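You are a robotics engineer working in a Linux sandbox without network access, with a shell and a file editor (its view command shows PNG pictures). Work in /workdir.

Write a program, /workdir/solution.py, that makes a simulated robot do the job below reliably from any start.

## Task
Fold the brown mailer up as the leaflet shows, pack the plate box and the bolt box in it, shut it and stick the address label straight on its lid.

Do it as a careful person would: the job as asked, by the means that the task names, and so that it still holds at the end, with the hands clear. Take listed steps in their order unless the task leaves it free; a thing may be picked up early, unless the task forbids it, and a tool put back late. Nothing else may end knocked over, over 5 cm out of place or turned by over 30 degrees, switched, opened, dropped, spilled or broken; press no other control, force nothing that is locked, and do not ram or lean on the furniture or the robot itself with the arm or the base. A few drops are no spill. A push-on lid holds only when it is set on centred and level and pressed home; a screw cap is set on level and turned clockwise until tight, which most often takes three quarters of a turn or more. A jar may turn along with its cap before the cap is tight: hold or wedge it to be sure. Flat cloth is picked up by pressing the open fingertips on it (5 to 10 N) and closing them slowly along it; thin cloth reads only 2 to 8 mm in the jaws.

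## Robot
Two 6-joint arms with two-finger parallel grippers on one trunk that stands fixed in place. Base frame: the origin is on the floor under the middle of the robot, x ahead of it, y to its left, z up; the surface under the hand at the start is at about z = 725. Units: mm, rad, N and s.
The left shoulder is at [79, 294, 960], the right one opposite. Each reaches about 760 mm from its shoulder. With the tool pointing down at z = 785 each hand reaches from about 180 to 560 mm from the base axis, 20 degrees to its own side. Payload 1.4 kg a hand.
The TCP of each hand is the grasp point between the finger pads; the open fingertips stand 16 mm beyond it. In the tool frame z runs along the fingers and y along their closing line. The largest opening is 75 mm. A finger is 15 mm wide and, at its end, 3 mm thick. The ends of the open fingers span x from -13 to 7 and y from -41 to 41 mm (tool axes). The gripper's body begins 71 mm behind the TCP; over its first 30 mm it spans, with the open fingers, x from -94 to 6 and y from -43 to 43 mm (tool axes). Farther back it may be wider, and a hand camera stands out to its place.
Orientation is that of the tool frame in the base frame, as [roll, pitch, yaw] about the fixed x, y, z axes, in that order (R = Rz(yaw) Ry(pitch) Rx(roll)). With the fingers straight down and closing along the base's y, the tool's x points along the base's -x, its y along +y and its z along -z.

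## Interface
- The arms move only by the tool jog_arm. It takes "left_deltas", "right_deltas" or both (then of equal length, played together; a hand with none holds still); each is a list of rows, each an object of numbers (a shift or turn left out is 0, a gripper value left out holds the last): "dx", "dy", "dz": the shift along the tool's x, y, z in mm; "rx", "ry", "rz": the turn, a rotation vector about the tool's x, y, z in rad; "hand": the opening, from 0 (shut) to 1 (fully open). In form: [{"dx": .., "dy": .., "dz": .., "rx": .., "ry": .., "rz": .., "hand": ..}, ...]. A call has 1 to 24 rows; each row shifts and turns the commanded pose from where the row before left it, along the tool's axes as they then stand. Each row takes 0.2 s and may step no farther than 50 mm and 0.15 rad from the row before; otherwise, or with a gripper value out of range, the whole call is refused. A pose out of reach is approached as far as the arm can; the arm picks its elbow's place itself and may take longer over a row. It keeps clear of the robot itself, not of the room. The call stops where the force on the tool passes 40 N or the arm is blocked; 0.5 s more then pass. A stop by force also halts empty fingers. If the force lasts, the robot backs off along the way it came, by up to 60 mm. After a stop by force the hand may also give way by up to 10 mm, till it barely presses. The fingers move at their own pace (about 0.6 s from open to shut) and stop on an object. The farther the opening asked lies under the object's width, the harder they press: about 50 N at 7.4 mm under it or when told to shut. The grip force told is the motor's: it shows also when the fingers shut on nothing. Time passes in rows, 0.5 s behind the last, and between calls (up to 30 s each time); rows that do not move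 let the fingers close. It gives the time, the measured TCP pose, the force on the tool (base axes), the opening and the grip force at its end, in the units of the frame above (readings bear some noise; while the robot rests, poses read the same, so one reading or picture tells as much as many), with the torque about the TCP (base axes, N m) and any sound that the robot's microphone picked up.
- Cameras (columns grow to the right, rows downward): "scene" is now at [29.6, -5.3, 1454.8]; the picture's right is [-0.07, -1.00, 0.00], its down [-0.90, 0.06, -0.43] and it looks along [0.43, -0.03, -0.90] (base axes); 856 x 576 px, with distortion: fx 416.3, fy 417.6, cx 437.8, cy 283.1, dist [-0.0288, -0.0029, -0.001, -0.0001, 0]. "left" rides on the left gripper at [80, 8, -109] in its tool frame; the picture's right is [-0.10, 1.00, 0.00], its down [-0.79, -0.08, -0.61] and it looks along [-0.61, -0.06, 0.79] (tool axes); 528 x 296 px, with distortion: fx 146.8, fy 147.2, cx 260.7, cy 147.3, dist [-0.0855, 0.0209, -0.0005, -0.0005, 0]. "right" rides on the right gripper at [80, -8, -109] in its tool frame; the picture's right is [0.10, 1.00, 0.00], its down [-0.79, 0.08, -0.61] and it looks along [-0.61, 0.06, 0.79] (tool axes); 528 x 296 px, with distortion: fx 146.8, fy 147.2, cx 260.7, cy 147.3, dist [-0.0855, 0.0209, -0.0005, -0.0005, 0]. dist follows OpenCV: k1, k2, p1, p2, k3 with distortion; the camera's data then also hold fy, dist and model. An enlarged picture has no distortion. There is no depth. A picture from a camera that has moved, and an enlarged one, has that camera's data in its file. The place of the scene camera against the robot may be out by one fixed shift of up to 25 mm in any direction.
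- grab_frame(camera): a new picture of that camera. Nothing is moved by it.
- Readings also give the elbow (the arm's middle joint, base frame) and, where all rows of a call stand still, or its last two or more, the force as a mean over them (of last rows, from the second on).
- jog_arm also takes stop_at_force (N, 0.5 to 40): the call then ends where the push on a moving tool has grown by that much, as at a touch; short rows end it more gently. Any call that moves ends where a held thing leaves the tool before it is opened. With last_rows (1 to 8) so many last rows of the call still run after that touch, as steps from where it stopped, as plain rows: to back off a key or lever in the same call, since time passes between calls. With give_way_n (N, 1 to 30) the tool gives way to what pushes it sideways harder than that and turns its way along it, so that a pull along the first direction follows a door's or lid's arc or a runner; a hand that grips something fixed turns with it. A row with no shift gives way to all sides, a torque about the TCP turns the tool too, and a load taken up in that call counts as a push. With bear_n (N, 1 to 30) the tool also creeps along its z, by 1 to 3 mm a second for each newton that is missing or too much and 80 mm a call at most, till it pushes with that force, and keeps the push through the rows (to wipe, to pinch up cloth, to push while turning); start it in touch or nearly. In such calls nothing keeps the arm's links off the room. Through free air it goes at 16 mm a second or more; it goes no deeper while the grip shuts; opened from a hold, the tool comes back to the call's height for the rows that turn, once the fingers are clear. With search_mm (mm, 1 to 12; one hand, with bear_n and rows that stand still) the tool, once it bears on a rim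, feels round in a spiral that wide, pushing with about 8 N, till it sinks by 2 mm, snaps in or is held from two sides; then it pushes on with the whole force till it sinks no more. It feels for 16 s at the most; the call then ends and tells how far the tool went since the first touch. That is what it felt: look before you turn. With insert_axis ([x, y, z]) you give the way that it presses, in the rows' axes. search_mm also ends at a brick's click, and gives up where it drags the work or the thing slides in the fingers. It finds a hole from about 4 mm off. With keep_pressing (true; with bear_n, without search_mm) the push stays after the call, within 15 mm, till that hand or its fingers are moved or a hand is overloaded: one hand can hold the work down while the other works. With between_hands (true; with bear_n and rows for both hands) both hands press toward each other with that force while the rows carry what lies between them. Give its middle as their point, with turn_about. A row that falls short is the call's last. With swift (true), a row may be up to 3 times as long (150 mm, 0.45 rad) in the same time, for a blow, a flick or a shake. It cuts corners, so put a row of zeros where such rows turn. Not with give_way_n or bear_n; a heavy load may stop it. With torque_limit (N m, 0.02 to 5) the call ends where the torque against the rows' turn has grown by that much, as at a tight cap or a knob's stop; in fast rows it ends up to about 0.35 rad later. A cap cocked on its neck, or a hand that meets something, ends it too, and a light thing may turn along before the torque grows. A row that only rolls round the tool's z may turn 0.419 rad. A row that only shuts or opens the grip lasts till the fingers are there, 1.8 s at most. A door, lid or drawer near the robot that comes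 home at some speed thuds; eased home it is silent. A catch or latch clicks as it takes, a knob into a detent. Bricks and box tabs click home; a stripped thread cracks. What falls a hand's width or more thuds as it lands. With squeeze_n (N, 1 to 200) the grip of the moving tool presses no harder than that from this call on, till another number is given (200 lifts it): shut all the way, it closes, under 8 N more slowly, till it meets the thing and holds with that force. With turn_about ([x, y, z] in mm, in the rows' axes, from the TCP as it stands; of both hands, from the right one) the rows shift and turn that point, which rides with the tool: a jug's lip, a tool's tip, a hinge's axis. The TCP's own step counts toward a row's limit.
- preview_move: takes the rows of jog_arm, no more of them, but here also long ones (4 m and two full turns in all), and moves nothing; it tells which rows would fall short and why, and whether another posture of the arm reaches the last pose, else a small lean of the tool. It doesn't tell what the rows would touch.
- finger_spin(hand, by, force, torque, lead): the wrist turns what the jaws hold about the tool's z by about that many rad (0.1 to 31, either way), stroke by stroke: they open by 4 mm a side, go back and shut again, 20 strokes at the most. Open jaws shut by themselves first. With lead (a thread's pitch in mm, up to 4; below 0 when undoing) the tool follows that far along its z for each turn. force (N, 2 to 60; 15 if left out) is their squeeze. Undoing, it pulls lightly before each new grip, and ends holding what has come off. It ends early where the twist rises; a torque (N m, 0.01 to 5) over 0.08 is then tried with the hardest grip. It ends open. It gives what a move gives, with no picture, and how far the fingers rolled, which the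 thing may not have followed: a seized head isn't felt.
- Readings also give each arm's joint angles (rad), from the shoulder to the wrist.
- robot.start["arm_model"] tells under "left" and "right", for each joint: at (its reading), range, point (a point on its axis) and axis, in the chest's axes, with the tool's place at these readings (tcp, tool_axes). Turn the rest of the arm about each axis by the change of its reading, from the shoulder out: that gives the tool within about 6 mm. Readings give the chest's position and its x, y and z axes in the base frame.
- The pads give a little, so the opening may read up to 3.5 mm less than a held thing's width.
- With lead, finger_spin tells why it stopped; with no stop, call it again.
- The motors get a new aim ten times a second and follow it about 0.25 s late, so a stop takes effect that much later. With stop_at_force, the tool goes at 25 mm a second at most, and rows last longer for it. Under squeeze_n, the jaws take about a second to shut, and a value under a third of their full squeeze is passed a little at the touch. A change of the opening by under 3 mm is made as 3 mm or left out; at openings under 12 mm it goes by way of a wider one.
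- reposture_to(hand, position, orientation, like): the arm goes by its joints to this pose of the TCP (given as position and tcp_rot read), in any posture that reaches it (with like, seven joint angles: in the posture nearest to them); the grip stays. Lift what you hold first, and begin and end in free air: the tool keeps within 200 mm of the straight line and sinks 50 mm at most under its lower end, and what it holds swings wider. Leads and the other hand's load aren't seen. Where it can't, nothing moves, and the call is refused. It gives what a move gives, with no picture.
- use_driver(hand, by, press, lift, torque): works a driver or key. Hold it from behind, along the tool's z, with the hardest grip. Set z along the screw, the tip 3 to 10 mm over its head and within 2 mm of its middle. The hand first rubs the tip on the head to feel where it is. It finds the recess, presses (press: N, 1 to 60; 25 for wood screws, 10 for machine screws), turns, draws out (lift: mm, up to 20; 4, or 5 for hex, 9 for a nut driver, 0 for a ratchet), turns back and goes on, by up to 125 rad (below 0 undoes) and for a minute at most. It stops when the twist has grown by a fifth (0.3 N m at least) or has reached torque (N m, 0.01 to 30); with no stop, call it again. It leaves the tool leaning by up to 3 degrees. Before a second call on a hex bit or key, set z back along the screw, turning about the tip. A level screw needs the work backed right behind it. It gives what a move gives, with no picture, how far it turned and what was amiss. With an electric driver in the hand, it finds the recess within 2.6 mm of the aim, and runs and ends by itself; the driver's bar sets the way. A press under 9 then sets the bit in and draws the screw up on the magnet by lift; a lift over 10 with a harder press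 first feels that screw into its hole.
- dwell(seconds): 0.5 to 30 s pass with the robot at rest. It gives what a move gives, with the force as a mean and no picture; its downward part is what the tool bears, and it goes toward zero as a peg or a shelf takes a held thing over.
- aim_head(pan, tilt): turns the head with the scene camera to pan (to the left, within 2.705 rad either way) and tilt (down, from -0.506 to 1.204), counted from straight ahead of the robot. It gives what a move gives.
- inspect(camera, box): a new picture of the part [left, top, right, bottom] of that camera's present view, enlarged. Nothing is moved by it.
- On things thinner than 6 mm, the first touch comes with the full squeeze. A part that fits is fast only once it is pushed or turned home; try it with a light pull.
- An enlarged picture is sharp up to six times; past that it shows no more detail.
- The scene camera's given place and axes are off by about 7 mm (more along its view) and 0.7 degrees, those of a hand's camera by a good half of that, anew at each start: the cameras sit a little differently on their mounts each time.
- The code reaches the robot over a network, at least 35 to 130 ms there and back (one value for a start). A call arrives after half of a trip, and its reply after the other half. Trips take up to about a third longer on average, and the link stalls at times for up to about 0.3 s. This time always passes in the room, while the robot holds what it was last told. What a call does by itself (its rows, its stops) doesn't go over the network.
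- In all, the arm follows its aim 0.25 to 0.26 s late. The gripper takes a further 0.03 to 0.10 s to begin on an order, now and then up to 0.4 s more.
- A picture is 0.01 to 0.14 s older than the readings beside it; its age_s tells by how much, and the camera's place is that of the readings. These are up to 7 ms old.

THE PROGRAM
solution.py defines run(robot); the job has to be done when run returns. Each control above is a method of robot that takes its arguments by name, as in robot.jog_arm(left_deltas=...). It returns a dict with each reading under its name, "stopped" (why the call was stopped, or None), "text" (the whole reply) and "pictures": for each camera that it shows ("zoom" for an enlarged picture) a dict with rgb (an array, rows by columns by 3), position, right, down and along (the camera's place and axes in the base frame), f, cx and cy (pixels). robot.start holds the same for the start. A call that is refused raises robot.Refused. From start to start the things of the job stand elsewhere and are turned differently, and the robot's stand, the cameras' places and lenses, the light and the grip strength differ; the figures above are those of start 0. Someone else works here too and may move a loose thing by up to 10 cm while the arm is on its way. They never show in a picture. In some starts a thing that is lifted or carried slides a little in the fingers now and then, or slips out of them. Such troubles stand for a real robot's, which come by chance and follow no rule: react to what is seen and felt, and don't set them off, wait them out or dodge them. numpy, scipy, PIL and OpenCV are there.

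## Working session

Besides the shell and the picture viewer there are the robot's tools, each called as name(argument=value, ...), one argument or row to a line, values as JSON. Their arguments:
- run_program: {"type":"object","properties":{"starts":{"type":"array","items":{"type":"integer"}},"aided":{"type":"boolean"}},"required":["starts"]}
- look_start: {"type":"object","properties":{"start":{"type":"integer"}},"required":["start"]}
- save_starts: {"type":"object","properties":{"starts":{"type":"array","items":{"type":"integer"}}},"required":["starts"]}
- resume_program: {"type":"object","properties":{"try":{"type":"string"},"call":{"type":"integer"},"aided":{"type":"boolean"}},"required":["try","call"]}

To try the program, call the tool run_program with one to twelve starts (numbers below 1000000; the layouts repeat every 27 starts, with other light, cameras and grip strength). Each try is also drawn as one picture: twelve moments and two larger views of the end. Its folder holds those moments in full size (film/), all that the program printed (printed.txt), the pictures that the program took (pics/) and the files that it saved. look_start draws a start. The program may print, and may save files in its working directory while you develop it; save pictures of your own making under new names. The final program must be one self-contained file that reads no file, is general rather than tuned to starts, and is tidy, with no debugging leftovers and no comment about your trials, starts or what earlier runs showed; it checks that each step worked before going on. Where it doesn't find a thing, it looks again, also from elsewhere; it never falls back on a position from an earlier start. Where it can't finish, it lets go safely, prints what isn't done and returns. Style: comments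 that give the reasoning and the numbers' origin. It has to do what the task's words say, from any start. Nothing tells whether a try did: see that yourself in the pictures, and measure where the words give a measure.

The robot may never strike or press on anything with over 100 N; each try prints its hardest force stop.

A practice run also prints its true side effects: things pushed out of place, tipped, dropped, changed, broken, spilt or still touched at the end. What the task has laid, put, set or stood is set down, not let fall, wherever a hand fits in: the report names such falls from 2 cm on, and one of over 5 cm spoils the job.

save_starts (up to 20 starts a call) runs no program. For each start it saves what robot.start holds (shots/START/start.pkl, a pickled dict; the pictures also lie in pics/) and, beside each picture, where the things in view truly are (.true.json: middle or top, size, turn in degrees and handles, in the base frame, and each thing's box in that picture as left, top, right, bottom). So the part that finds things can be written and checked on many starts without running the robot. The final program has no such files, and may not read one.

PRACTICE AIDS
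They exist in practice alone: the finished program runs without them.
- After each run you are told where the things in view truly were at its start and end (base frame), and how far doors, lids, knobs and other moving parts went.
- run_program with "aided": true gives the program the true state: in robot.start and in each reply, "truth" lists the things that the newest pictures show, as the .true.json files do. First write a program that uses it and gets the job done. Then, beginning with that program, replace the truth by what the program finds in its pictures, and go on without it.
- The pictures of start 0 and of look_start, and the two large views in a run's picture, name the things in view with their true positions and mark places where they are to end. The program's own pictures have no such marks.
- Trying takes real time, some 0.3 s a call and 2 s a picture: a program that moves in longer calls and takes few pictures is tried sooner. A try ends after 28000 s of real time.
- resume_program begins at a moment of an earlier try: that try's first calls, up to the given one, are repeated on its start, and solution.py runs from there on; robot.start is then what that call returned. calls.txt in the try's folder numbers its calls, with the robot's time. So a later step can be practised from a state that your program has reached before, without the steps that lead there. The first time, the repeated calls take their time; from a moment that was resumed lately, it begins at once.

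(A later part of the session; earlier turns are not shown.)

```bash
cd /workdir && cat src/n_fold.py
```

```text
    def pry(self, hand, hinge, length, side, rolls, lean=35):
        """Raises a flat flap: one fingertip stands just inside its crease, the other squeezes its cut
        edge, and the hand rolls about the first. The first hold on the edge is only as deep as the card is
        thick; once the flap stays up a little, the finger takes it again from lower down."""
        rig, R, wide = self.rig, hinge.astride(90 - 2.3, side, lean), min(length + 14, OPEN)
        inner = lambda opening: fingertip(R, -hinge.flat, opening)
        stand = Aim(hinge.at(0, -9, -CARD / 2), R, wide, at=inner(wide))
        self.travel(hand, stand.moved(25 * UP).placed(self.mailer))
        self.play(hand, [stand.moved(6 * UP)], step=8)
        miss = (stand.point - self.mailer.local(rig.tip(hand, stand.at))) * (1 - UP)
        both = Aim(stand.tcp + R @ inner(0) + miss, R, wide, at=inner(0))
        self.play(hand, [both.moved(3 * UP), both, both.moved(0, force=-10 * UP)], step=8)
        push, axis = -23 * UP, self.mailer.R @ np.cross(hinge.flat, hinge.raised)
        for _ in range(2):
            rig.go({hand: rig.here(hand, inner(0.6 * wide)).moved(0, force=push)}, step=8)
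        rig.go({hand: [rig.aims[hand].moved(0, 0, push)] * 3}, squeeze_n=14)
        pivot = rig.here(hand, inner(rig.opening(hand)))

        def rolled(angle, opening, width, share=1.0):
            # The squeeze draws the inner fingertip towards the crease, where it would catch: pull against that.
            force = share * push - 4 * min(angle / 25, 1) * self.mailer.R @ hinge.flat
            return Aim(pivot.point, turn(axis * np.radians(angle)) @ pivot.R, opening, force, inner(width))
        for k, roll in enumerate(rolls):
            if k:
                rig.go({hand: [rolled(1, 0, length + 8)] * 3}, squeeze_n=14)
            width = rig.opening(hand)
            rig.go({hand: [rolled(a, 0, width) for a in np.linspace(k, roll, 8)]}, swing=0.06)
            self.trace("rolled", hand)
            rig.go({hand: [rolled(roll, wide, wide)] * 3}, squeeze_n=200)
            rig.go({hand: [rolled(a, wide, wide, 1 if k + 1 < len(rolls) else 0.4) for a in np.linspace(roll, 1, 4)]}, swing=0.1)
        last = rig.aims[hand]
        rig.go({hand: [last.moved(0), last.moved(45 * UP)]}, step=12)
        self.trace("off", hand)

    def track(self, hand, aims, stride=2, **options):
        """Plays pushes a few at a time, each time making up for how far the soft arm has fallen short.
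        That is done along the push only: friction ties the finger to the card in the other ways."""
        bias = 0.0
        for k in range(0, len(aims), stride):
            part = aims[k:k + stride]
            self.play(hand, [a.moved(bias * unit(a.force), force=a.force) for a in part], **options)
            miss = part[-1].point - self.mailer.local(self.rig.tip(hand, part[-1].at))
            bias = np.clip(bias + 0.7 * miss @ unit(part[-1].force) * (not self.dry), -20, 20)
            self.trace(f"miss {miss} bias {bias:.0f}", hand)

    def start_side(self, hand):
        self.pry(hand, crease(f"{hand} inner", {}), 61, vec(0, 1, 0), (26, 44), 28)
        self.angles.update({f"{hand} top": 10, f"{hand} inner": 10})

    def fold_front(self, hand, over=166):
        s = SIDE[hand]
        side, start, hinge = vec(-s, 0, 0), crease("front", {}, x=s * 45), crease("front", {}, x=s * 70)

        def finger(point, attack, force=None):
            R = hinge.astride(attack, side, 38)
            return Aim(point, R, 40, force, fingertip(R, hinge.flat, 40))
        prying = [Aim(start.at(0, -8), R, OPEN, at=fingertip(R, -start.flat)) for R in (start.astride(88 + a, side, 35) for a in (0, 15, 30, 46))]
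        entry = [finger(hinge.at(0, r, -z), 60) for r, z in ((76, 50), (76, 36), (72, 8), (52, 8))]
        arc = [finger(hinge.at(a, np.interp(a, (20, 60), (52, 45)), np.interp(a, (20, 60), (12, 2.5))), np.interp(a, (50, 130), (60, 90)),
                      np.interp(a, (25, 50, 135, 160), (2, 6, 6, 18)) * hinge.normal(a)) for a in np.linspace(32, over, 18)]
        self.hold(OTHER[hand], self.holder(OTHER[hand], (-100, 100, 0, 58), lambda x, y: abs(x + s * 30) + 2 * y, prying + entry + arc[::2], [{"front": a} for a in (90, 120, over)]))
        self.pry(hand, start, 62, side, (26, 44))
        self.play(hand, entry, step=10)
        self.track(hand, arc[:14], step=10)
        self.play(hand, arc[14:], step=8)
        self.rig.wait(8)
        self.trace("over", hand)
        self.play(hand, [a.moved(0) for a in arc[:5:-1]] + [arc[6].moved(vec(0, -10, 50))], step=15)
        self.angles.update({"front": 95, "left front ear": -40, "right front ear": -40})
        self.let_go(OTHER[hand])

    def fold_back(self, hand, over=138):
        s = SIDE[hand]
        self.pry(hand, crease(f"{hand} wing", {}, y=198), 54.5, vec(0, 1, 0), (26, 44))
        self.angles[f"{hand} wing"] = 20

        def grip(angle, force=0.0, opening=0, radius=22, under=None):
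            lean, bend = np.interp(angle, (0, 20, 85, 125), (14, 10, -22, -27)), np.interp(angle, (70, 142), (24, -10))
            wall, wing = crease("back", {}), crease(f"{hand} wing", {"back": angle}, y=192)
            R = wing.astride(bend, wall.along(angle), lean)
            point = wing.at(bend, radius, 2) if under is None else wing.at(0, radius, -under)
            return Aim(point, R, opening, force * wall.normal(angle), fingertip(R, -wing.normal(bend), opening))
        entry = [grip(0, 0, 50, 76, 30), grip(0, 0, 50, 68, 4), grip(0, 0, 50, 24, 4)]
        arc = lambda a, b, c: [grip(t, np.interp(t, (a, b), (0.3, 2.6))) for t in np.linspace(a, c, int((c - a) / 8) + 1)]
        first, second = arc(3, 20, 84), arc(46, 84, over)
        self.travel(hand, entry[0].placed(self.mailer))
        self.hold(OTHER[hand], self.holder(OTHER[hand], BASE, lambda x, y: abs(x) - 2 * y, first[::2], [{**self.angles, "back": a} for a in (70, 86)]))
        self.play(hand, entry, step=10)
        self.trace("entered", hand)
        self.play(hand, [grip(0, 0, w, 24, 5) for w in (40, 30, 20, 10, 7)], step=10)
        self.play(hand, [grip(0, 0, 0, 24, 6)] * 3, squeeze_n=12)
        self.trace("pinched", hand)
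        self.track(hand, first, step=12)
        self.play(hand, [grip(a) for a in (74, 64, 54, 44)], step=20)
        self.let_go(OTHER[hand], 70)
        self.angles["back"] = 44
        flap = (110, 168, -58, 58) if s < 0 else (-168, -110, -58, 58)
        stand = self.holder(OTHER[hand], flap, lambda x, y: abs(x), second[::2], [{**self.angles, "back": a} for a in (90, 110, 125, over)])
        self.hold(OTHER[hand], stand)
        self.trace("swapped", hand)
        self.track(hand, second, step=12)
        self.play(hand, [grip(over).moved(0, force=-3.5 * UP)])
        self.angles["back"] = over
        self.let_go(OTHER[hand])
        self.trace("alone", hand)
        wall, R = crease("back", {}, x=-s * 50), pointing(0, 0, 90 - 90 * -s)
        press = lambda angle, force: Aim(wall.at(angle, 50, CARD / 2), R, 0, -force * UP).placed(self.mailer)
        self.travel(OTHER[hand], press(over - 6, 0).moved(30 * UP))
        for angle, force in ((over - 3, 3), (over, 8), (144, 14), (148, 19), (153, 22), (158, 22)):
            self.rig.go({OTHER[hand]: press(angle, force), hand: grip(min(angle, 148)).placed(self.mailer)}, step=8)
            self.trace(f"press {angle}", OTHER[hand])
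        self.rig.wait(8)
        self.rig.go({OTHER[hand]: [press(150, 5), press(over, 0), press(over - 6, 0).moved(30 * UP)],
                     hand: [grip(a).moved(0, force=-3 * UP).placed(self.mailer) for a in (146, over)]}, step=10)
        self.trace("pressed", hand)
        self.hold(OTHER[hand], stand)
        self.play(hand, [grip(a) for a in np.linspace(over, 92, 7)], step=20)
        self.play(hand, [grip(92).moved(0, 30)] * 2, squeeze_n=200)
        self.trace("open", hand)
        last = grip(92)
        self.play(hand, [last.moved(-60 * last.R[:, 2], 30)], step=15)
        self.angles.update({"back": 92, "left back ear": -35, "right back ear": -35})
        self.let_go(OTHER[hand])

    def pusher(self, hand, stations):
        """Aims for a shut fingertip at each station (point, push, the card's shape there; mailer frame).
        Of all chains of attitudes, it takes the one that keeps best clear of card, things and joint limits."""
        rig, R = self.rig, self.mailer.R @ ATTITUDES
        other, links, total = rig.balls(OTHER[hand]), [], None
        for k, (point, push, shape) in enumerate(stations):
            tree = cKDTree(np.vstack([self.mailer(card_points(shape)), *self.things.values()]))
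            # Neither edge of the triangular finger may pass through the card.
            edges = np.vstack([R @ edge for edge in (vec(0, 0, -1), unit(vec(-1, 0, -1)))])
            crossed = Card(self.mailer, shape).cast(self.mailer(point), edges).min(1).reshape(2, -1).min(0) < 100
            cost = np.where(crossed, np.inf, 0.0)
            # The first station must also be open to a hand that comes in along its fingers.
            for back in (0,) if k else (0, 25, 55):
                tcp = self.mailer(point) - np.einsum("nij,nj->ni", R, leading(ATTITUDES, push)) - back * R[..., 2]
                margin = rig.margin(hand, tcp, R)
                cost += np.where(margin > 0.08, (40 * np.maximum(0.35 - margin, 0)) ** 2, np.inf)
                good = np.isfinite(cost)
                centres, radii = balls = arm_balls(rig.arms[hand], tcp[good], R[good], 0)
                free = np.minimum(tree.query(centres, distance_upper_bound=70)[0], centres[..., 2] - self.table) - radii
                # The farther a part is from the fingertip, the less sure its place.
                need = np.minimum(0.35 * (np.linalg.norm(centres - self.mailer(point), axis=-1) - 10), 25)
                cost[good] += (np.maximum(need - free, 0) ** 2 * 8 / (np.maximum(need, 0) + 3)).max(1) + np.maximum(45 - gap(balls, other), 0) ** 2
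            if k:
                ways = total + SWING_COST
                links.append(ways.argmin(1))
                cost += ways.min(1)
            total = cost
        chain = [total.argmin()]
        for link in links[::-1]:
            chain.insert(0, link[chain[0]])
        self.note(f"pusher cost {total.min():.0f}", *[f"{np.degrees(np.arctan2(*R[1::-1, 2])):.0f}/{np.degrees(np.arccos(-R[2, 2])):.0f}/{np.degrees(np.arctan2(*R[1::-1, 0])):.0f}" for R in ATTITUDES[chain]])
        return [Aim(point, R, 0, push, leading(R, push)) for (point, push, _), R in zip(stations, ATTITUDES[chain])]

    def push_flap(self, hand, name, over, rest, spot, force, seconds=5):
        """Pushes the standing flap `name` to the angle `over` by a finger on `spot` (panel, x, y), keeps it
        there till the crease has set, and backs out. It should spring back to `rest`."""
        start = self.angles.get(name, 0)
        way = np.sign(over - start)

        def station(angle, behind, force):
            shape = {**self.angles, name: angle}
            point, normal = outside(shape, *spot, behind if way > 0 else -behind - CARD)
            return point, way * force * normal, shape
        angles = np.linspace(start + 5 * way, over, int(abs(over - start) / 14) + 2)
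        first, *arc = self.pusher(hand, [station(start, 18, 1e-3)] + [station(a, 0, force) for a in angles])
        clear = first.moved(-55 * first.R[:, 2])
        self.travel(hand, clear.placed(self.mailer))
        self.play(hand, [first], step=15)
        self.track(hand, arc, 3, step=12)
        self.rig.wait(seconds)
        self.play(hand, [a.moved(0) for a in arc[::-1]] + [first, clear], step=25)
        self.angles[name] = rest
        self.trace("done", hand)

    def hold_flap(self, hand):
        flap = (110, 168, -58, 58) if SIDE[hand] > 0 else (-168, -110, -58, 58)
        self.hold(hand, self.holder(hand, flap, lambda x, y: abs(x)), 20)

    def fold_ear(self, hand, wall):
        name = f"{hand} {wall} ear"
        self.push_flap(hand, name, 158, 90, (name, SIDE[hand] * 149, 86 if wall == "back" else -86), 1.0)

    def right_wall(self, hand, wall):
        spot = (f"{hand} wing", SIDE[hand] * 128, 195) if wall == "back" else ("front", SIDE[hand] * 70, -108)
        self.push_flap(hand, wall, 96, 79, spot, 1.0 if wall == "back" else 3.0, 1)

    def roll_side(self, hand):
        rig, side, root = self.rig, vec(0, 1, 0), crease(f"{hand} outer", {}, y=29)

        def shape(up, over):
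            top = np.interp(over, (0, 40, 125, 180), (0, 10, 10, 60))
            return {**self.angles, f"{hand} outer": up, f"{hand} top": top, f"{hand} inner": over - top}

        def finger(point, attack, opening, force=None, lean=30):
            R = root.astride(attack, side, lean)
            return Aim(point, R, opening, force, fingertip(R, root.normal(attack), opening))

        def on_wall(up, over, radius, behind=1.0):
            return outside(shape(up, over), f"{hand} inner", SIDE[hand] * (177.4 + radius), 29, behind)

        def pushing(up, over, attack, force, opening, radius=50, behind=1.0, lean=30):
            point, normal = on_wall(up, over, radius, behind)
            return finger(point, attack, opening, force * normal, lean)

        def closing(over):
            """The outer fingertip on the outer wall, with the inner one where it bends the inner wall to `over`."""
            attack, point = np.interp(over, (90, 135, 160), (66, 84, 90)), on_wall(88, over, np.interp(over, (85, 140), (51, 43)))[0]
            opening = ((root.at(88, 42, CARD / 2) - point) @ root.flat) / sin(attack) - 1
            inner = finger(point, attack, opening, lean=48)
            at = fingertip(inner.R, root.flat, opening)
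            return Aim(inner.tcp + inner.R @ at, inner.R, opening, np.interp(over, (110, 170), (-4, 0)) * UP, at)
        entry = [finger(root.at(0, r, -z), 48, 0) for r, z in ((150, 40), (141, 6), (120, 6))]
        lift = [pushing(up, np.interp(up, (0, 25), (24, 40)), 50, 1.8, np.interp(up, (35, 75), (0, OPEN)), 51, np.interp(up, (0, 35), (12, 1)))
                for up in np.linspace(4, 84, 12)]
        bend = [pushing(87, over, attack, 3, OPEN, lean=lean) for over, attack, lean in ((46, 52, 33), (58, 57, 38), (70, 62, 43), (82, 66, 48))]
        close = [closing(over) for over in (88, 100, 110, 120, 130, 142, 155, 168)]
        shut = Aim(root.at(90, 17, -3.2), close[-1].R, 0, at=close[-1].at * (1, 0, 1))
        rolled = [Aim(shut.tcp + shut.R @ PALM, root.astride(90 + roll, side, 48), 20, -24 * UP, PALM) for roll in (0, 22)]
        self.travel(hand, entry[0].placed(self.mailer))
        if not self.holding:
            self.hold(OTHER[hand], self.holder(OTHER[hand], BASE, lambda x, y: abs(x + 50 * SIDE[hand]) + abs(y), (lift + bend + close)[::2] + rolled, [shape(90, 90)]), 22)
        self.look(place=(6, 2))
        self.play(hand, entry, step=10)
        self.track(hand, lift, 4, step=12)
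        self.track(hand, bend, step=10)
        for shift in (0, 3, -3, 6, -6):
            bias = np.zeros(3)
            for aim in close[:5]:
                for _ in range(3):
                    self.play(hand, [aim.moved(bias + shift * root.flat, force=aim.force)], step=6)
                    at = fingertip(aim.R, root.flat, rig.opening(hand))
                    miss = aim.point + shift * root.flat - self.mailer.local(rig.tip(hand, at))
                    bias = np.clip(bias + 0.8 * miss * (1, 0, 0.6) * (not self.dry), (-15, 0, -5), (15, 0, 8))
                    self.trace(f"miss {miss} bias {bias}", hand)
                    if abs(miss[0]) < 1.6 and miss[2] > -4:
                        break
                if miss[2] < -8:
                    break
            else:
                break
        self.play(hand, [a.moved(bias * (1, 0, 0) + shift * root.flat, force=a.force) for a in close[5:]], step=6)
        self.trace("closing", hand)
        self.play(hand, [shut.moved(0, 13, -8 * UP)] * 2)
        self.trace(f"shut palm {self.mailer.local(self.rig.tip(hand, PALM))}", hand)

    def latch_side(self, hand):
        rig, root = self.rig, crease(f"{hand} outer", {}, y=29)
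        R, axis, clicks = self.mailer.R @ root.astride(90, vec(0, 1, 0), 48), self.mailer.R @ np.cross(root.flat, UP), rig.clicks
        point = rig.tip(hand, PALM)

        def press(roll, force, squeeze, opening=0):
            rig.go({hand: [Aim(point, turn(axis * np.radians(roll)) @ R, opening, -force * UP, PALM)] * 3}, step=8, swing=0.04, squeeze_n=squeeze)
            self.trace(f"roll {roll} f {force} q {squeeze} palm {self.mailer.local(rig.tip(hand, PALM))} is {np.degrees(self.mailer.R.T @ rotvec(rig.pose(hand)[1] @ R.T))}", hand)
        press(7, 3, 9)
        for force in (14, 20, 24):
            point = rig.tip(hand, PALM)
            press(7, force, 9)
        for roll, squeeze in ((7, 16), (11, 16), (15, 16), (19, 16), (23, 16), (7, 6), (7, 25), (15, 25), (23, 25)):
            if rig.clicks > clicks:
                break
            press(roll, 24, squeeze)
        press(3, 24, 200, 22)
        self.angles.update({f"{hand} outer": 90, f"{hand} top": 82, f"{hand} inner": 97})
        press(3, 16, 200, 4)
        press(8, 16, 200, 4)
        self.release(OTHER[hand])
        self.holding = hand

    def release(self, hand):
        aim = self.rig.aims[hand]
        if np.array_equal(aim.at, PALM):
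            R = self.mailer.R @ crease(f"{hand} outer", {}).astride(90, vec(0, 1, 0), 48)
            self.rig.go({hand: [Aim(aim.point, R, 30, force * UP, PALM) for force in (-16, -16, -16, 0)]}, step=8)
        self.let_go(hand, 80)
        self.travel(hand, self.home(hand))

    def trace(self, tag, hand):
        pass
```

```bash
cd /workdir && cat devlayer.py && cat last.sh build.sh && diff <(sed -n '/def fold_back/,/def pusher/p' runs/069_start10/solution.py) <(sed -n '/def fold_back/,/def pusher/p' src/n_fold.py)
```

```text
# ================= development layer =================
import os, sys, json, pickle
sys.path.insert(0, '/workdir')
import dev
from dev import log
np.set_printoptions(precision=0, suppress=True, linewidth=200)
Job.dry = 'DRY' in os.environ
TRUTH = {}
SHORT = {'front wall': 'front', 'back wall': 'back', 'outer wall': 'outer', 'wall top': 'top', 'inner wall': 'inner', 'lid wing': 'wing', 'tuck flap': 'tuck'}
def pname(n):
    n = n.replace('brown mailer ', '')
    for a, b in SHORT.items(): n = n.replace(a, b)
    return n
def sname(n): return pname(n).replace('left ', 'L').replace('right ', 'R').replace('front ear', 'fe').replace('back ear', 'be')
class Counted:
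    def __init__(s, robot): s._r = robot; s.n = 0; s.start = robot.start; s.Refused = robot.Refused; s.take(robot.start)
    def take(s, r):
        for t in r.get('truth') or []: TRUTH[t['name']] = t
        if r.get('truth'): LAST[0] = r['truth']
    def __getattr__(s, k):
        f = getattr(s._r, k)
        def g(*a, **kw):
            r = f(*a, **kw); s.n += 1; s.take(r); return r
        return g
VERB = [0]
_jog = Rig.jog
def jog(s, **kw):
    _jog(s, **kw); r = s.reading
    extra = [l for l in r['text'].split('\n') if l and not l.startswith(('left_', 'right_', 'chest', 'time', 'head', 'left joints', 'right joints'))]
    if extra: log(f"{r['time_s']:.0f}s", *[e[:200] for e in extra])
Rig.jog = jog
_go = Rig.go
def go(s, paths, **kw):
    ln = sys._getframe(1); ln = ln.f_back if ln.f_code.co_name in ('play', 'touch', 'press') else ln
    where = f"{ln.f_code.co_name}:{ln.f_lineno}"
    if Job.dry:
        for h, path in paths.items():
            path = path if isinstance(path, list) else [path]
            m = s.margin(h, *stack(path)).min()
            cm = [s.arms[h].command(a) for a in path]
            mc = s.margin(h, np.array([c[0] for c in cm]), np.array([c[1] for c in cm])).min()
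            g = min(gap(arm_balls(s.arms[h], *c, a.opening or 0), arm_balls(s.arms[OTHER[h]], *s.commanded[OTHER[h]], s.opening(OTHER[h]))) for a, c in zip(path, cm)) if h == list(paths)[0] else 99
            if min(m, mc) < 0.08 or g < 15: log('WARN', where, h, f'margin {m:.2f} cmd {mc:.2f} gap {g:.0f}')
    if Job.dry and JOB.mailer is not None and ln.f_code.co_name != 'travel':
        for h, path in paths.items():
            if h == JOB.holding: continue
            path = path if isinstance(path, list) else [path]
            for a in path:
                c, r = s.balls(h, a, a.opening if a.opening is not None else s.opening(h)); far = np.linalg.norm(c - a.point, axis=1) > 50
                for n, cloud in JOB.things.items():
                    d = (cKDTree(cloud).query(c)[0] - r).min()
                    if d < 10: log('NEAR', where, h, n, f'{d:.0f}', JOB.mailer.local(a.point))
                for n in PANELS:
                    d = (cKDTree(JOB.mailer(card_points(JOB.angles, [n]))).query(c[far])[0] - r[far]).min()
                    if d < 6: log('NEAR', where, h, n, f'{d:.0f}', JOB.mailer.local(a.point))
    _go(s, paths, **kw)
    if VERB[0]:
        log(f"{s.reading['time_s']:.0f}s {where}", *[f"{h[0]} e{JOB.mailer.R.T @ (s.tip(h, s.aims[h].at) - s.aims[h].point)} F{JOB.mailer.R.T @ s.force(h)} w{s.opening(h):.0f}" + (f" lag{s.commanded[h][0] - s.read(h)[0]}{np.degrees(rotvec(s.commanded[h][1] @ s.read(h)[1].T))} q{np.degrees(s.reading[h + '_joint angles'])}" if VERB[0] > 1 else '') for h in paths if h != JOB.holding])
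Rig.go = go
def note(s, *t): log('  ', *t)
Job.note = note
STRIP = []; DEC = [0]; ONLY = ['']
def addstrip(rgb, tag):
    im = cv2.resize(np.ascontiguousarray(rgb[:, :, ::-1]), (480, 323), interpolation=cv2.INTER_AREA)
    im = (255 * (im / 255.) ** 0.7).astype('uint8'); cv2.putText(im, f'{len(STRIP)} {tag}', (5, 22), 0, 0.7, (0, 255, 255), 2); STRIP.append(im)
    k = (len(STRIP) - 1) // 12 * 12; L = STRIP[k:]; L = L + [im * 0] * (-len(L) % 4)
    cv2.imwrite(f'strip{k // 12}.jpg', np.vstack([np.hstack(L[i:i + 4]) for i in range(0, len(L), 4)]))
def snap(s, tag='', at=(0, 0, 50), half=120, cam='scene', box=None):
    if s.dry: return
    if cam == 'scene':
        if not hasattr(s, '_scene'): s._scene = s.robot.grab_frame(camera='scene')['pictures']['scene']
        u, v = dev.project(s._scene, s.mailer(*at))[0]; hv = half * 576 / 856
        u = np.clip(u, half, 856 - half); v = np.clip(v, hv, 575 - hv); box = [u - half, v - hv, u + half, v + hv]
    r = s.robot.inspect(camera=cam, box=[int(b) for b in box]) if box is not None else s.robot.grab_frame(camera=cam)
    addstrip(r['pictures']['zoom' if box is not None else cam]['rgb'], tag); tr = r.get('truth') or []
    log(f"SNAP {len(STRIP) - 1} {s.rig.reading['time_s']:.0f}s {tag}:", *sorted(f"{sname(t['name'])}={t['now']:.{DEC[0]}f}" for t in tr if 'now' in t and abs(t['now']) > 1.5 and re.search(ONLY[0], t['name'])),
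        *[f"| {t['centre']} yaw {t['yaw']:.0f} tilt {t['tilt']}" for t in tr if t['name'] == 'brown mailer'])
Job.snap = snap
def block(centre, yaw, size):
    g = np.meshgrid(*[np.linspace(-a / 2, a / 2, int(a / 12) + 2) for a in size])
    return Frame(centre, yaw)(np.stack(g, -1).reshape(-1, 3))
def true_look(s, fresh=True):
    if s.dry and s.mailer is not None: return
    if fresh and not s.dry: s.robot.grab_frame(camera='scene')
    t = TRUTH['brown mailer']; s.mailer = Frame([*t['centre'][:2], 725.], t['yaw'])
    for k in ('plate box', 'bolt box'):
        if k in TRUTH: t = TRUTH[k]; s.things[k] = block(t['centre'], t['yaw'], t['size'])
    if 'address label' in TRUTH and 'feeder' not in s.things:
        t = TRUTH['address label']; f = Frame([*t['centre'][:2], 762], t['yaw'])
        s.things['feeder'] = np.vstack([block(f(0, 46, 0), f.yaw, (120, 118, 75)), block(f(0, 0, 38), f.yaw, (90, 75, 1))])
    for n, t in TRUTH.items():
        if 'now' in t: s.angles[pname(n)] = t['now']
def shift(job, hand, spot, goal, n=8):
    a = job.mailer
    job.slide(hand, spot, [Frame(a.origin + (goal.origin - a.origin) * t, a.yaw + wrap(goal.yaw - a.yaw) * t) for t in np.linspace(0, 1, n)[1:]])
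def begin(robot, state=None):
    global JOB
    robot = Counted(robot); robot.start = dict(robot.start)
    if 'arm_model' not in robot.start: robot.start['arm_model'] = pickle.load(open('/workdir/shots/0/start.pkl', 'rb'))['arm_model']
    if 'scene' not in robot.start.get('pictures', {}) or 'left' not in robot.start['pictures']: robot.start['pictures'] = pickle.load(open('/workdir/shots/0/start.pkl', 'rb'))['pictures']
    JOB = job = Job(robot); job.base_calls = 0; job.gauge = None
    if state:
        d = pickle.load(open(state, 'rb'))
        job.rig.commanded = d['cmd']; job.rig.aims = {h: Aim(*a) for h, a in d['aims'].items()}; job.mailer = Frame(*d['mailer']); job.angles = d['angles']; job.things = d['things']; job.base_calls = d['n']; job.holding = d.get('holding')
        for h, e in d.get('errors', {}).items(): job.rig.arms[h].errors = e
        job.scene_error = d.get('scene_error', job.scene_error); job.scene = d.get('scene', job.scene); job.rig.mounts = d.get('mounts', job.rig.mounts); job.gauge = d.get('gauge')
        for k, v in d['truth'].items(): TRUTH.setdefault(k, v)
        if Job.dry: robot._r.set(d['cmd'], d['open'])
    return job
def mark(job, name):
    n = job.base_calls + job.robot.n
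    pickle.dump(dict(cmd=job.rig.commanded, aims={h: (a.point, a.R, a.opening, a.force, a.at) for h, a in job.rig.aims.items()}, mailer=(job.mailer.origin, job.mailer.yaw),
                     angles=job.angles, things=job.things, n=n, holding=job.holding, errors={h: job.rig.arms[h].errors for h in HANDS}, scene_error=job.scene_error, scene=job.scene, mounts=job.rig.mounts, gauge=job.gauge, truth=TRUTH, open={h: job.rig.opening(h) for h in HANDS}), open(f'{name}.pkl', 'wb'))
    log(f'MARK {name} call {job.robot.n} (+{job.base_calls})')
def overlay(job, view, card, tag=''):
    im = np.ascontiguousarray(view.rgb.astype('uint8')); k = 960 / im.shape[1]; im = cv2.resize(im, None, fx=k, fy=k, interpolation=cv2.INTER_CUBIC)
    keep, points, pixels, normals, on = card.rim(view)
    for p, o in zip(pixels, on): cv2.circle(im, tuple(np.round(((p + .5) * k - .5) * 8).astype(int)), 12, (0, 0, 255) if o else (255, 0, 0), -1, cv2.LINE_AA, 3)
    addstrip(im, tag)
def shown(job, views, card):
    if SHOW[0]:
        for v in views: overlay(job, v, card, 'look')
    log('      true', *sorted(f"{sname(t['name'])}={t['now']:.0f}" for t in LAST[0] if 'now' in t and abs(t['now']) > 1.5), *[f"| err {job.mailer.origin[:2] - t['centre'][:2]} {wrap(job.mailer.yaw - t['yaw']):.1f} at {t['centre']}" for t in LAST[0] if t['name'] == 'brown mailer'])
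SHOW = [1]; LAST = [[]]
Job.shown = shown
_look = Job.look
Job.look = lambda s, *a, **k: 1.0 if s.dry else _look(s, *a, **k)
def true_things(job):
    m, a = job.mailer, dict(job.angles); job.mailer = None; true_look(job, False)
    if m is not None: job.mailer, job.angles = m, a
def tr(job, tag, hand='left', cam=True):
    r = job.rig.reading
    tag = f"{tag} w{r[hand + '_gripper_width']:.0f} F{job.mailer.R.T @ job.rig.force(hand)}"
    if cam: job.snap(tag, cam=hand, box=[170, 90, 360, 218])
    else: job.snap(tag)

TRACE = [1]
Job.trace = lambda job, tag, hand: tr(job, tag, hand, TRACE[0] == 2) if TRACE[0] else None
if Job.dry:
    _pose = Rig.pose
    Rig.pose = lambda s, h: (s.aims[h].tcp, s.aims[h].R) if hasattr(s, 'aims') else _pose(s, h)
def home(job):
    for h in HANDS: job.travel(h, job.home(h))
def guarded(f):
    def run(robot):
        if Job.dry: return f(robot)
        try: f(robot)
        except Exception as e:
            import traceback
            log('CRASH', repr(e)[:200], *[f'{t.name}:{t.lineno}' for t in traceback.extract_tb(e.__traceback__)][1:])
            try: JOB.snap('crash')
            except Exception: pass
    return run
#!/bin/bash
d=$(ls -dt /workdir/runs/*/ | head -1); echo $d; cut -c1-${W:-260} $d/log.txt | tail -${1:-100}; for f in $d/strip*.jpg; do [ -f $f ] && cp $f /workdir/tmp/; done; true
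#!/bin/bash
# ./build.sh exp.py : core + dev layer + experiment -> solution.py
cd /workdir; cat src/[a-y]_*.py > core.py
if [ -n "$1" ]; then cat core.py devlayer.py $1 > solution.py; else cat core.py src/z_*.py > solution.py; fi
1c1
<     def fold_back(self, hand, over=142):
---
>     def fold_back(self, hand, over=138):
27c27,28
<         self.hold(OTHER[hand], self.holder(OTHER[hand], flap, lambda x, y: abs(x), second[::2], [{**self.angles, "back": a} for a in (90, 110, 125, over)]))
---
>         stand = self.holder(OTHER[hand], flap, lambda x, y: abs(x), second[::2], [{**self.angles, "back": a} for a in (90, 110, 125, over)])
>         self.hold(OTHER[hand], stand)
29a31,40
>         self.play(hand, [grip(over).moved(0, force=-3.5 * UP)])
>         self.angles["back"] = over
>         self.let_go(OTHER[hand])
>         self.trace("alone", hand)
>         wall, R = crease("back", {}, x=-s * 50), pointing(0, 0, 90 - 90 * -s)
>         press = lambda angle, force: Aim(wall.at(angle, 50, CARD / 2), R, 0, -force * UP).placed(self.mailer)
>         self.travel(OTHER[hand], press(over - 6, 0).moved(30 * UP))
>         for angle, force in ((over - 3, 3), (over, 8), (144, 14), (148, 19), (153, 22), (158, 22)):
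>             self.rig.go({OTHER[hand]: press(angle, force), hand: grip(min(angle, 148)).placed(self.mailer)}, step=8)
>             self.trace(f"press {angle}", OTHER[hand])
31,32c42,47
<         self.play(hand, [grip(a) for a in np.linspace(over, 82, 7)], step=20)
<         self.play(hand, [grip(82).moved(0, 30)] * 2, squeeze_n=200)
---
>         self.rig.go({OTHER[hand]: [press(150, 5), press(over, 0), press(over - 6, 0).moved(30 * UP)],
>                      hand: [grip(a).moved(0, force=-3 * UP).placed(self.mailer) for a in (146, over)]}, step=10)
>         self.trace("pressed", hand)
>         self.hold(OTHER[hand], stand)
>         self.play(hand, [grip(a) for a in np.linspace(over, 92, 7)], step=20)
>         self.play(hand, [grip(92).moved(0, 30)] * 2, squeeze_n=200)
34c49
<         last = grip(82)
---
>         last = grip(92)
36c51
<         self.angles["back"] = 81
---
>         self.angles.update({"back": 92, "left back ear": -35, "right back ear": -35})
```

resume_program(
  try="083_start10",
  call=354,
  aided=true,
)

```text
start 10: the program ran to its end; ended at 827 s after 80 calls; force stops 0; side effects: kit box right side is still touched; kit box right inner is still touched; kit box left side is still touched; kit box left inner is still touched; kit box right roll is still touched; picture: runs/084_start10/film.png
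truly, at the start (base frame, mm): brown mailer middle [394.0, 21.0, 726.0], turned -90.0 degrees; plate box middle [336.0, 366.0, 735.0], turned -179.0 degrees; brown mailer inside top [398.0, 21.0, 728.0], turned -90.0 degrees; bolt box middle [536.0, 351.0, 734.0], turned 176.0 degrees; address label middle [570.0, -256.0, 800.0], turned -124.0 degrees; brown mailer left inner wall middle [394.0, 230.0, 726.0], turned to 0.0 degrees (shut 90.0, open 0.0); brown mailer left wall top middle [394.0, 196.0, 726.0], turned to 0.0 degrees (shut 90.0, open 0.0); brown mailer left outer wall middle [394.0, 161.0, 726.0], turned to 0.0 degrees (shut 90.0, open 0.0); brown mailer right front ear middle [302.0, -111.0, 726.0], turned to -0.0 degrees (shut 90.0, open 0.0); brown mailer front wall middle [301.0, 21.0, 726.0], turned to 0.0 degrees (shut 90.0, open 0.0); brown mailer left front ear middle [302.0, 153.0, 726.0], turned to -0.0 degrees (shut 90.0, open 0.0); brown mailer left back ear middle [486.0, 153.0, 726.0], turned to 0.0 degrees (shut 90.0, open 0.0); brown mailer right outer wall middle [394.0, -119.0, 726.0], turned to 0.0 degrees (shut 90.0, open 0.0); brown mailer right wall top middle [393.0, -154.0, 726.0], turned to 0.0 degrees (shut 90.0, open 0.0); brown mailer right inner wall middle [393.0, -188.0, 726.0], turned to 0.0 degrees (shut 90.0, open 0.0); brown mailer right back ear middle [485.0, -112.0, 726.0], turned to 0.0 degrees (shut 90.0, open 0.0)
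truly, at the end (base frame, mm): brown mailer middle [394.0, 11.0, 727.0], turned -97.0 degrees; plate box middle [336.0, 366.0, 735.0], turned -179.0 degrees; brown mailer inside top [397.0, 11.0, 729.0], turned -97.0 degrees; bolt box middle [536.0, 351.0, 734.0], turned 176.0 degrees; address label middle [570.0, -256.0, 800.0], turned -124.0 degrees; brown mailer right outer wall middle [381.0, -96.0, 759.0], turned to 90.4 degrees (shut 90.0, open 0.0); brown mailer left outer wall middle [406.0, 119.0, 759.0], turned to 90.4 degrees (shut 90.0, open 0.0); brown mailer left inner wall middle [405.0, 112.0, 759.0], turned to 92.9 degrees (shut 90.0, open 0.0); brown mailer left wall top middle [405.0, 115.0, 790.0], turned to 87.5 degrees (shut 90.0, open 0.0); brown mailer right front ear middle [346.0, -89.0, 758.0], turned to 90.0 degrees (shut 90.0, open 0.0); brown mailer left front ear middle [371.0, 120.0, 758.0], turned to 90.0 degrees (shut 90.0, open 0.0); brown mailer left lid wing middle [465.0, 124.0, 852.0], turned to 6.8 degrees (shut 90.0, open 0.0); brown mailer right lid wing middle [438.0, -115.0, 852.0], turned to 3.1 degrees (shut 90.0, open 0.0); brown mailer back wall middle [454.0, 4.0, 760.0], turned to 90.6 degrees (shut 90.0, open 0.0); brown mailer front wall middle [331.0, 19.0, 758.0], turned to 87.8 degrees (shut 90.0, open 0.0); brown mailer lid middle [454.0, 5.0, 851.0], turned to -1.3 degrees (shut 90.0, open 0.0)
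truly, parts that move: brown mailer left inner wall turns from 90 (shut) to 0 (open) degrees: 0 at the start, 0 to 122.3 on the way, 92.9 at the end; brown mailer left wall top turns from 90 (shut) to 0 (open) degrees: 0 at the start, 0 to 87.5 on the way, 87.5 at the end; brown mailer left outer wall turns from 90 (shut) to 0 (open) degrees: 0 at the start, 0 to 90.4 on the way, 90.4 at the end; brown mailer right front ear turns from 90 (shut) to 0 (open) degrees: -0 at the start, -0 to 90 on the way, 90 at the end; brown mailer front wall turns from 90 (shut) to 0 (open) degrees: 0 at the start, 0 to 87.8 on the way, 87.8 at the end; brown mailer left front ear turns from 90 (shut) to 0 (open) degrees: -0 at the start, -0 to 90 on the way, 90 at the end; brown mailer left back ear turns from 90 (shut) to 0 (open) degrees: 0 at the start, 0 to 0 on the way, 0 at the end; brown mailer right outer wall turns from 90 (shut) to 0 (open) degrees: 0 at the start, 0 to 90.4 on the way, 90.4 at the end
```

```bash
cd /workdir && W=170 ./last.sh | grep -v travel | sed 's/, 726.0. yaw//; s/ tilt 0//; s/\. / /g; s/  */ /g' | tail -42
```

```text
SNAP 2 753s done w0 F[ 1 1 -0.]: Rwing=3.1 | [387.0, 13.0 -98
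MARK first call 10 (+354)
 look share 0.90 moved [1 0.] -0.1 front=87~0.4 back=85~0.8 left front ear=87~1.5 left back ear=92~1.5 left wing=8~1.1 left outer=90~1.5 left top=82~1.5 left inner=97~
 true Lfe=90 Linner=94 Louter=90 Ltop=87 Lwing=7 Rinner=21 back=87 front=87 | err [-5 6.] 0.3 at [387.0, 13.0, 726.0]
SNAP 4 766s miss [-2 2 1.] bias 1 w0 F[ 1 -1 -2.]: Rinner=36.4 Router=20.9 Rtop=7.8 Rwing=3.1 | [387.0, 13.0 -98
SNAP 5 768s miss [0 3 1.] bias 1 w37 F[ 2 -1 1.]: Rinner=42.9 Router=48.2 Rtop=10.2 Rwing=3.1 | [387.0, 13.0 -98
SNAP 6 770s miss [2 5 1.] bias -0 w74 F[ 2 -0 3.]: Rinner=47.5 Router=74.4 Rtop=11.8 Rwing=3.1 | [387.0, 13.0 -98
SNAP 7 771s miss [2 4 1.] bias -1 w74 F[1 0 2.]: Rinner=59.0 Router=78.9 Rtop=13.4 Rwing=3.1 | [387.0, 13.0 -98
SNAP 8 772s miss [-8 8 10.] bias -7 w74 F[-0 -0 2.]: Rinner=90.3 Router=75.2 Rtop=13.1 Rwing=3.1 | [387.0, 13.0 -98
SNAP 9 774s miss [-13 11 12.] bias [-11 0 6.] w56 F[ 1 -2 3.]: Rinner=106.3 Router=70.0 Rtop=11.2 Rwing=3.1 | [387.0, 13.0 -98
SNAP 10 775s miss [-11 12 12.] bias [-15 0 8.] w56 F[2 0 2.]: Rinner=106.6 Router=72.8 Rtop=10.5 Rwing=3.1 | [387.0, 13.0 -98
SNAP 11 776s miss [-9 13 11.] bias [-15 0 8.] w56 F[2 1 1.]: Rinner=106.5 Router=75.2 Rtop=9.2 Rwing=3.1 | [387.0, 13.0 -98
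SNAP 12 777s miss [-6 13 8.] bias [-15 0 8.] w53 F[ 1 -1 1.]: Rinner=110.2 Router=79.1 Rtop=9.0 Rwing=3.1 | [387.0, 13.0 -98
SNAP 13 778s miss [-6 13 8.] bias [-15 0 8.] w53 F[ 2 -1 2.]: Rinner=110.2 Router=79.1 Rtop=9.0 Rwing=3.1 | [387.0, 13.0 -98
SNAP 14 779s miss [-6 13 8.] bias [-15 0 8.] w53 F[2 0 2.]: Rinner=110.2 Router=79.1 Rtop=9.0 Rwing=3.1 | [387.0, 13.0 -98
SNAP 15 780s miss [-3 13 4.] bias [-15 0 8.] w50 F[ 2 -2 5.]: Rinner=113.9 Router=83.7 Rtop=5.1 Rwing=3.1 | [387.0, 13.0 -98
SNAP 16 782s miss [-3 13 5.] bias [-15 0 8.] w50 F[ 2 -3 4.]: Rinner=114.1 Router=83.7 Rtop=5.1 Rwing=3.1 | [387.0, 13.0 -98
SNAP 17 782s miss [-3 13 5.] bias [-15 0 8.] w49 F[ 2 -1 3.]: Rinner=114.1 Router=84.0 Rtop=5.2 Rwing=3.1 | [387.0, 13.0 -98
SNAP 18 784s miss [ 1 12 1.] bias [-14 0 8.] w44 F[ 3 -5 7.]: Rinner=119.6 Router=90.0 Rwing=3.1 | [387.0, 13.0 -98
786s stopped in row 1 (right hand): the held thing left the tool; the commanded pose is now the measured one
SNAP 19 789s miss [-1 9 4.] bias [-14 0 8.] w38 F[2 1 0.]: Rinner=127.6 Router=87.3 Rtop=7.7 Rwing=3.1 | [388.0, 11.0 -98
792s stopped in row 4 (right hand): the held thing left the tool; the commanded pose is now the measured one
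SNAP 20 795s closing w18 F[ 4 -3 4.]: Rinner=128.5 Router=90.4 Rtop=38.1 Rwing=3.1 | [389.0, 10.0 -97
797s stopped in row 4 (right hand): the held thing left the tool; the commanded pose is now the measured one
SNAP 21 799s shut palm [108 -40 75.] w13 F[ 0 1 10.]: Rinner=120.7 Router=90.3 Rtop=54.4 Rwing=3.1 | [390.0, 9.0 -96
MARK shut call 53 (+354)
SNAP 22 801s roll 7 f 3 q 9 palm [105 -41 76.] is [-2 -3 -0.] w9 F[ 6 -0 5.]: Rinner=120.9 Router=90.4 Rtop=58.7 Rwing=3.1 | [390.0, 9.0 -97
SNAP 23 803s roll 7 f 14 q 9 palm [106 -41 75.] is [-2 -4 -0.] w10 F[ 6 -1 15.]: Rinner=120.4 Router=90.4 Rtop=59.2 Rwing=3.1 | [390.0, 9.0 -97
SNAP 24 805s roll 7 f 20 q 9 palm [106 -42 74.] is [-2 -4 -0.] w10 F[ 6 -0 21.]: Rinner=120.3 Router=90.4 Rtop=59.3 Rwing=3.1 | [390.0, 9.0 -97
SNAP 25 807s roll 7 f 24 q 9 palm [107 -44 72.] is [-2 -4 -0.] w10 F[ 5 1 26.]: Rinner=120.2 Router=90.4 Rtop=59.4 Rwing=3.1 | [390.0, 9.0 -97
SNAP 26 808s roll 7 f 24 q 16 palm [107 -44 72.] is [-2 -4 -0.] w10 F[ 7 -0 27.]: Rinner=120.2 Router=90.4 Rtop=59.4 Rwing=3.1 | [390.0, 9.0 -97
SNAP 27 810s roll 11 f 24 q 16 palm [104 -43 72.] is [-2 -7 -0.] w13 F[ 4 -1 25.]: Rinner=115.5 Router=90.4 Rtop=64.3 Rwing=3.1 | [390.0, 9.0 -97 tilt 
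SNAP 28 811s roll 15 f 24 q 16 palm [102 -43 71.] is [ -2 -10 -0.] w16 F[ 2 -2 23.]: Rinner=111.1 Router=90.4 Rtop=68.9 Rwing=3.1 | [390.0, 9.0 -97 ti
SNAP 29 812s roll 19 f 24 q 16 palm [100 -43 71.] is [ -2 -14 -0.] w19 F[ 4 1 22.]: Rinner=106.4 Router=90.4 Rtop=73.8 Rwing=3.1 | [390.0, 9.0 -97 ti
SNAP 30 814s roll 23 f 24 q 16 palm [ 98 -43 69.] is [ -1 -17 -0.] w22 F[ 4 0 22.]: Rinner=101.4 Router=90.4 Rtop=78.9 Rwing=3.1 | [390.0, 9.0 -97 ti
816s heard: click, click stopped in row 4 (right hand): the held thing left the tool; the commanded pose is now the measured one
SNAP 31 820s roll 7 f 24 q 6 palm [108 -43 70.] is [ 0 -6 -1.] w12 F[ 2 0 21.]: Rinner=99.5 Router=90.4 Rtop=80.9 Rwing=3.1 | [391.0, 9.0 -97
SNAP 32 822s roll 3 f 24 q 200 palm [106 -43 70.] is [-0 -3 -0.] w22 F[-4 2 20.]: Rinner=98.2 Router=89.6 Rtop=81.2 Rwing=3.1 | [390.0, 9.0 -97
SNAP 33 824s roll 3 f 16 q 200 palm [107 -43 71.] is [ 0 -3 -0.] w9 F[ 2 -1 15.]: Rinner=97.5 Router=90.4 Rtop=82.9 Rwing=3.1 | [390.0, 9.0 -97
826s stops so far: 1 stopped in row 4 (right hand): the arm was blocked; the commanded pose is now the measured one
CRASH Blocked('stopped in row 4 (right hand): the arm was blocked; the commanded pose is now the measured one') run:1469 latch_side:1293 press:1280 go:1363 go:443
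SNAP 34 826s crash: Rinner=98.4 Router=90.4 Rtop=82.0 Rwing=3.1 | [394.0, 11.0, 727.0] yaw -97 tilt 1
```

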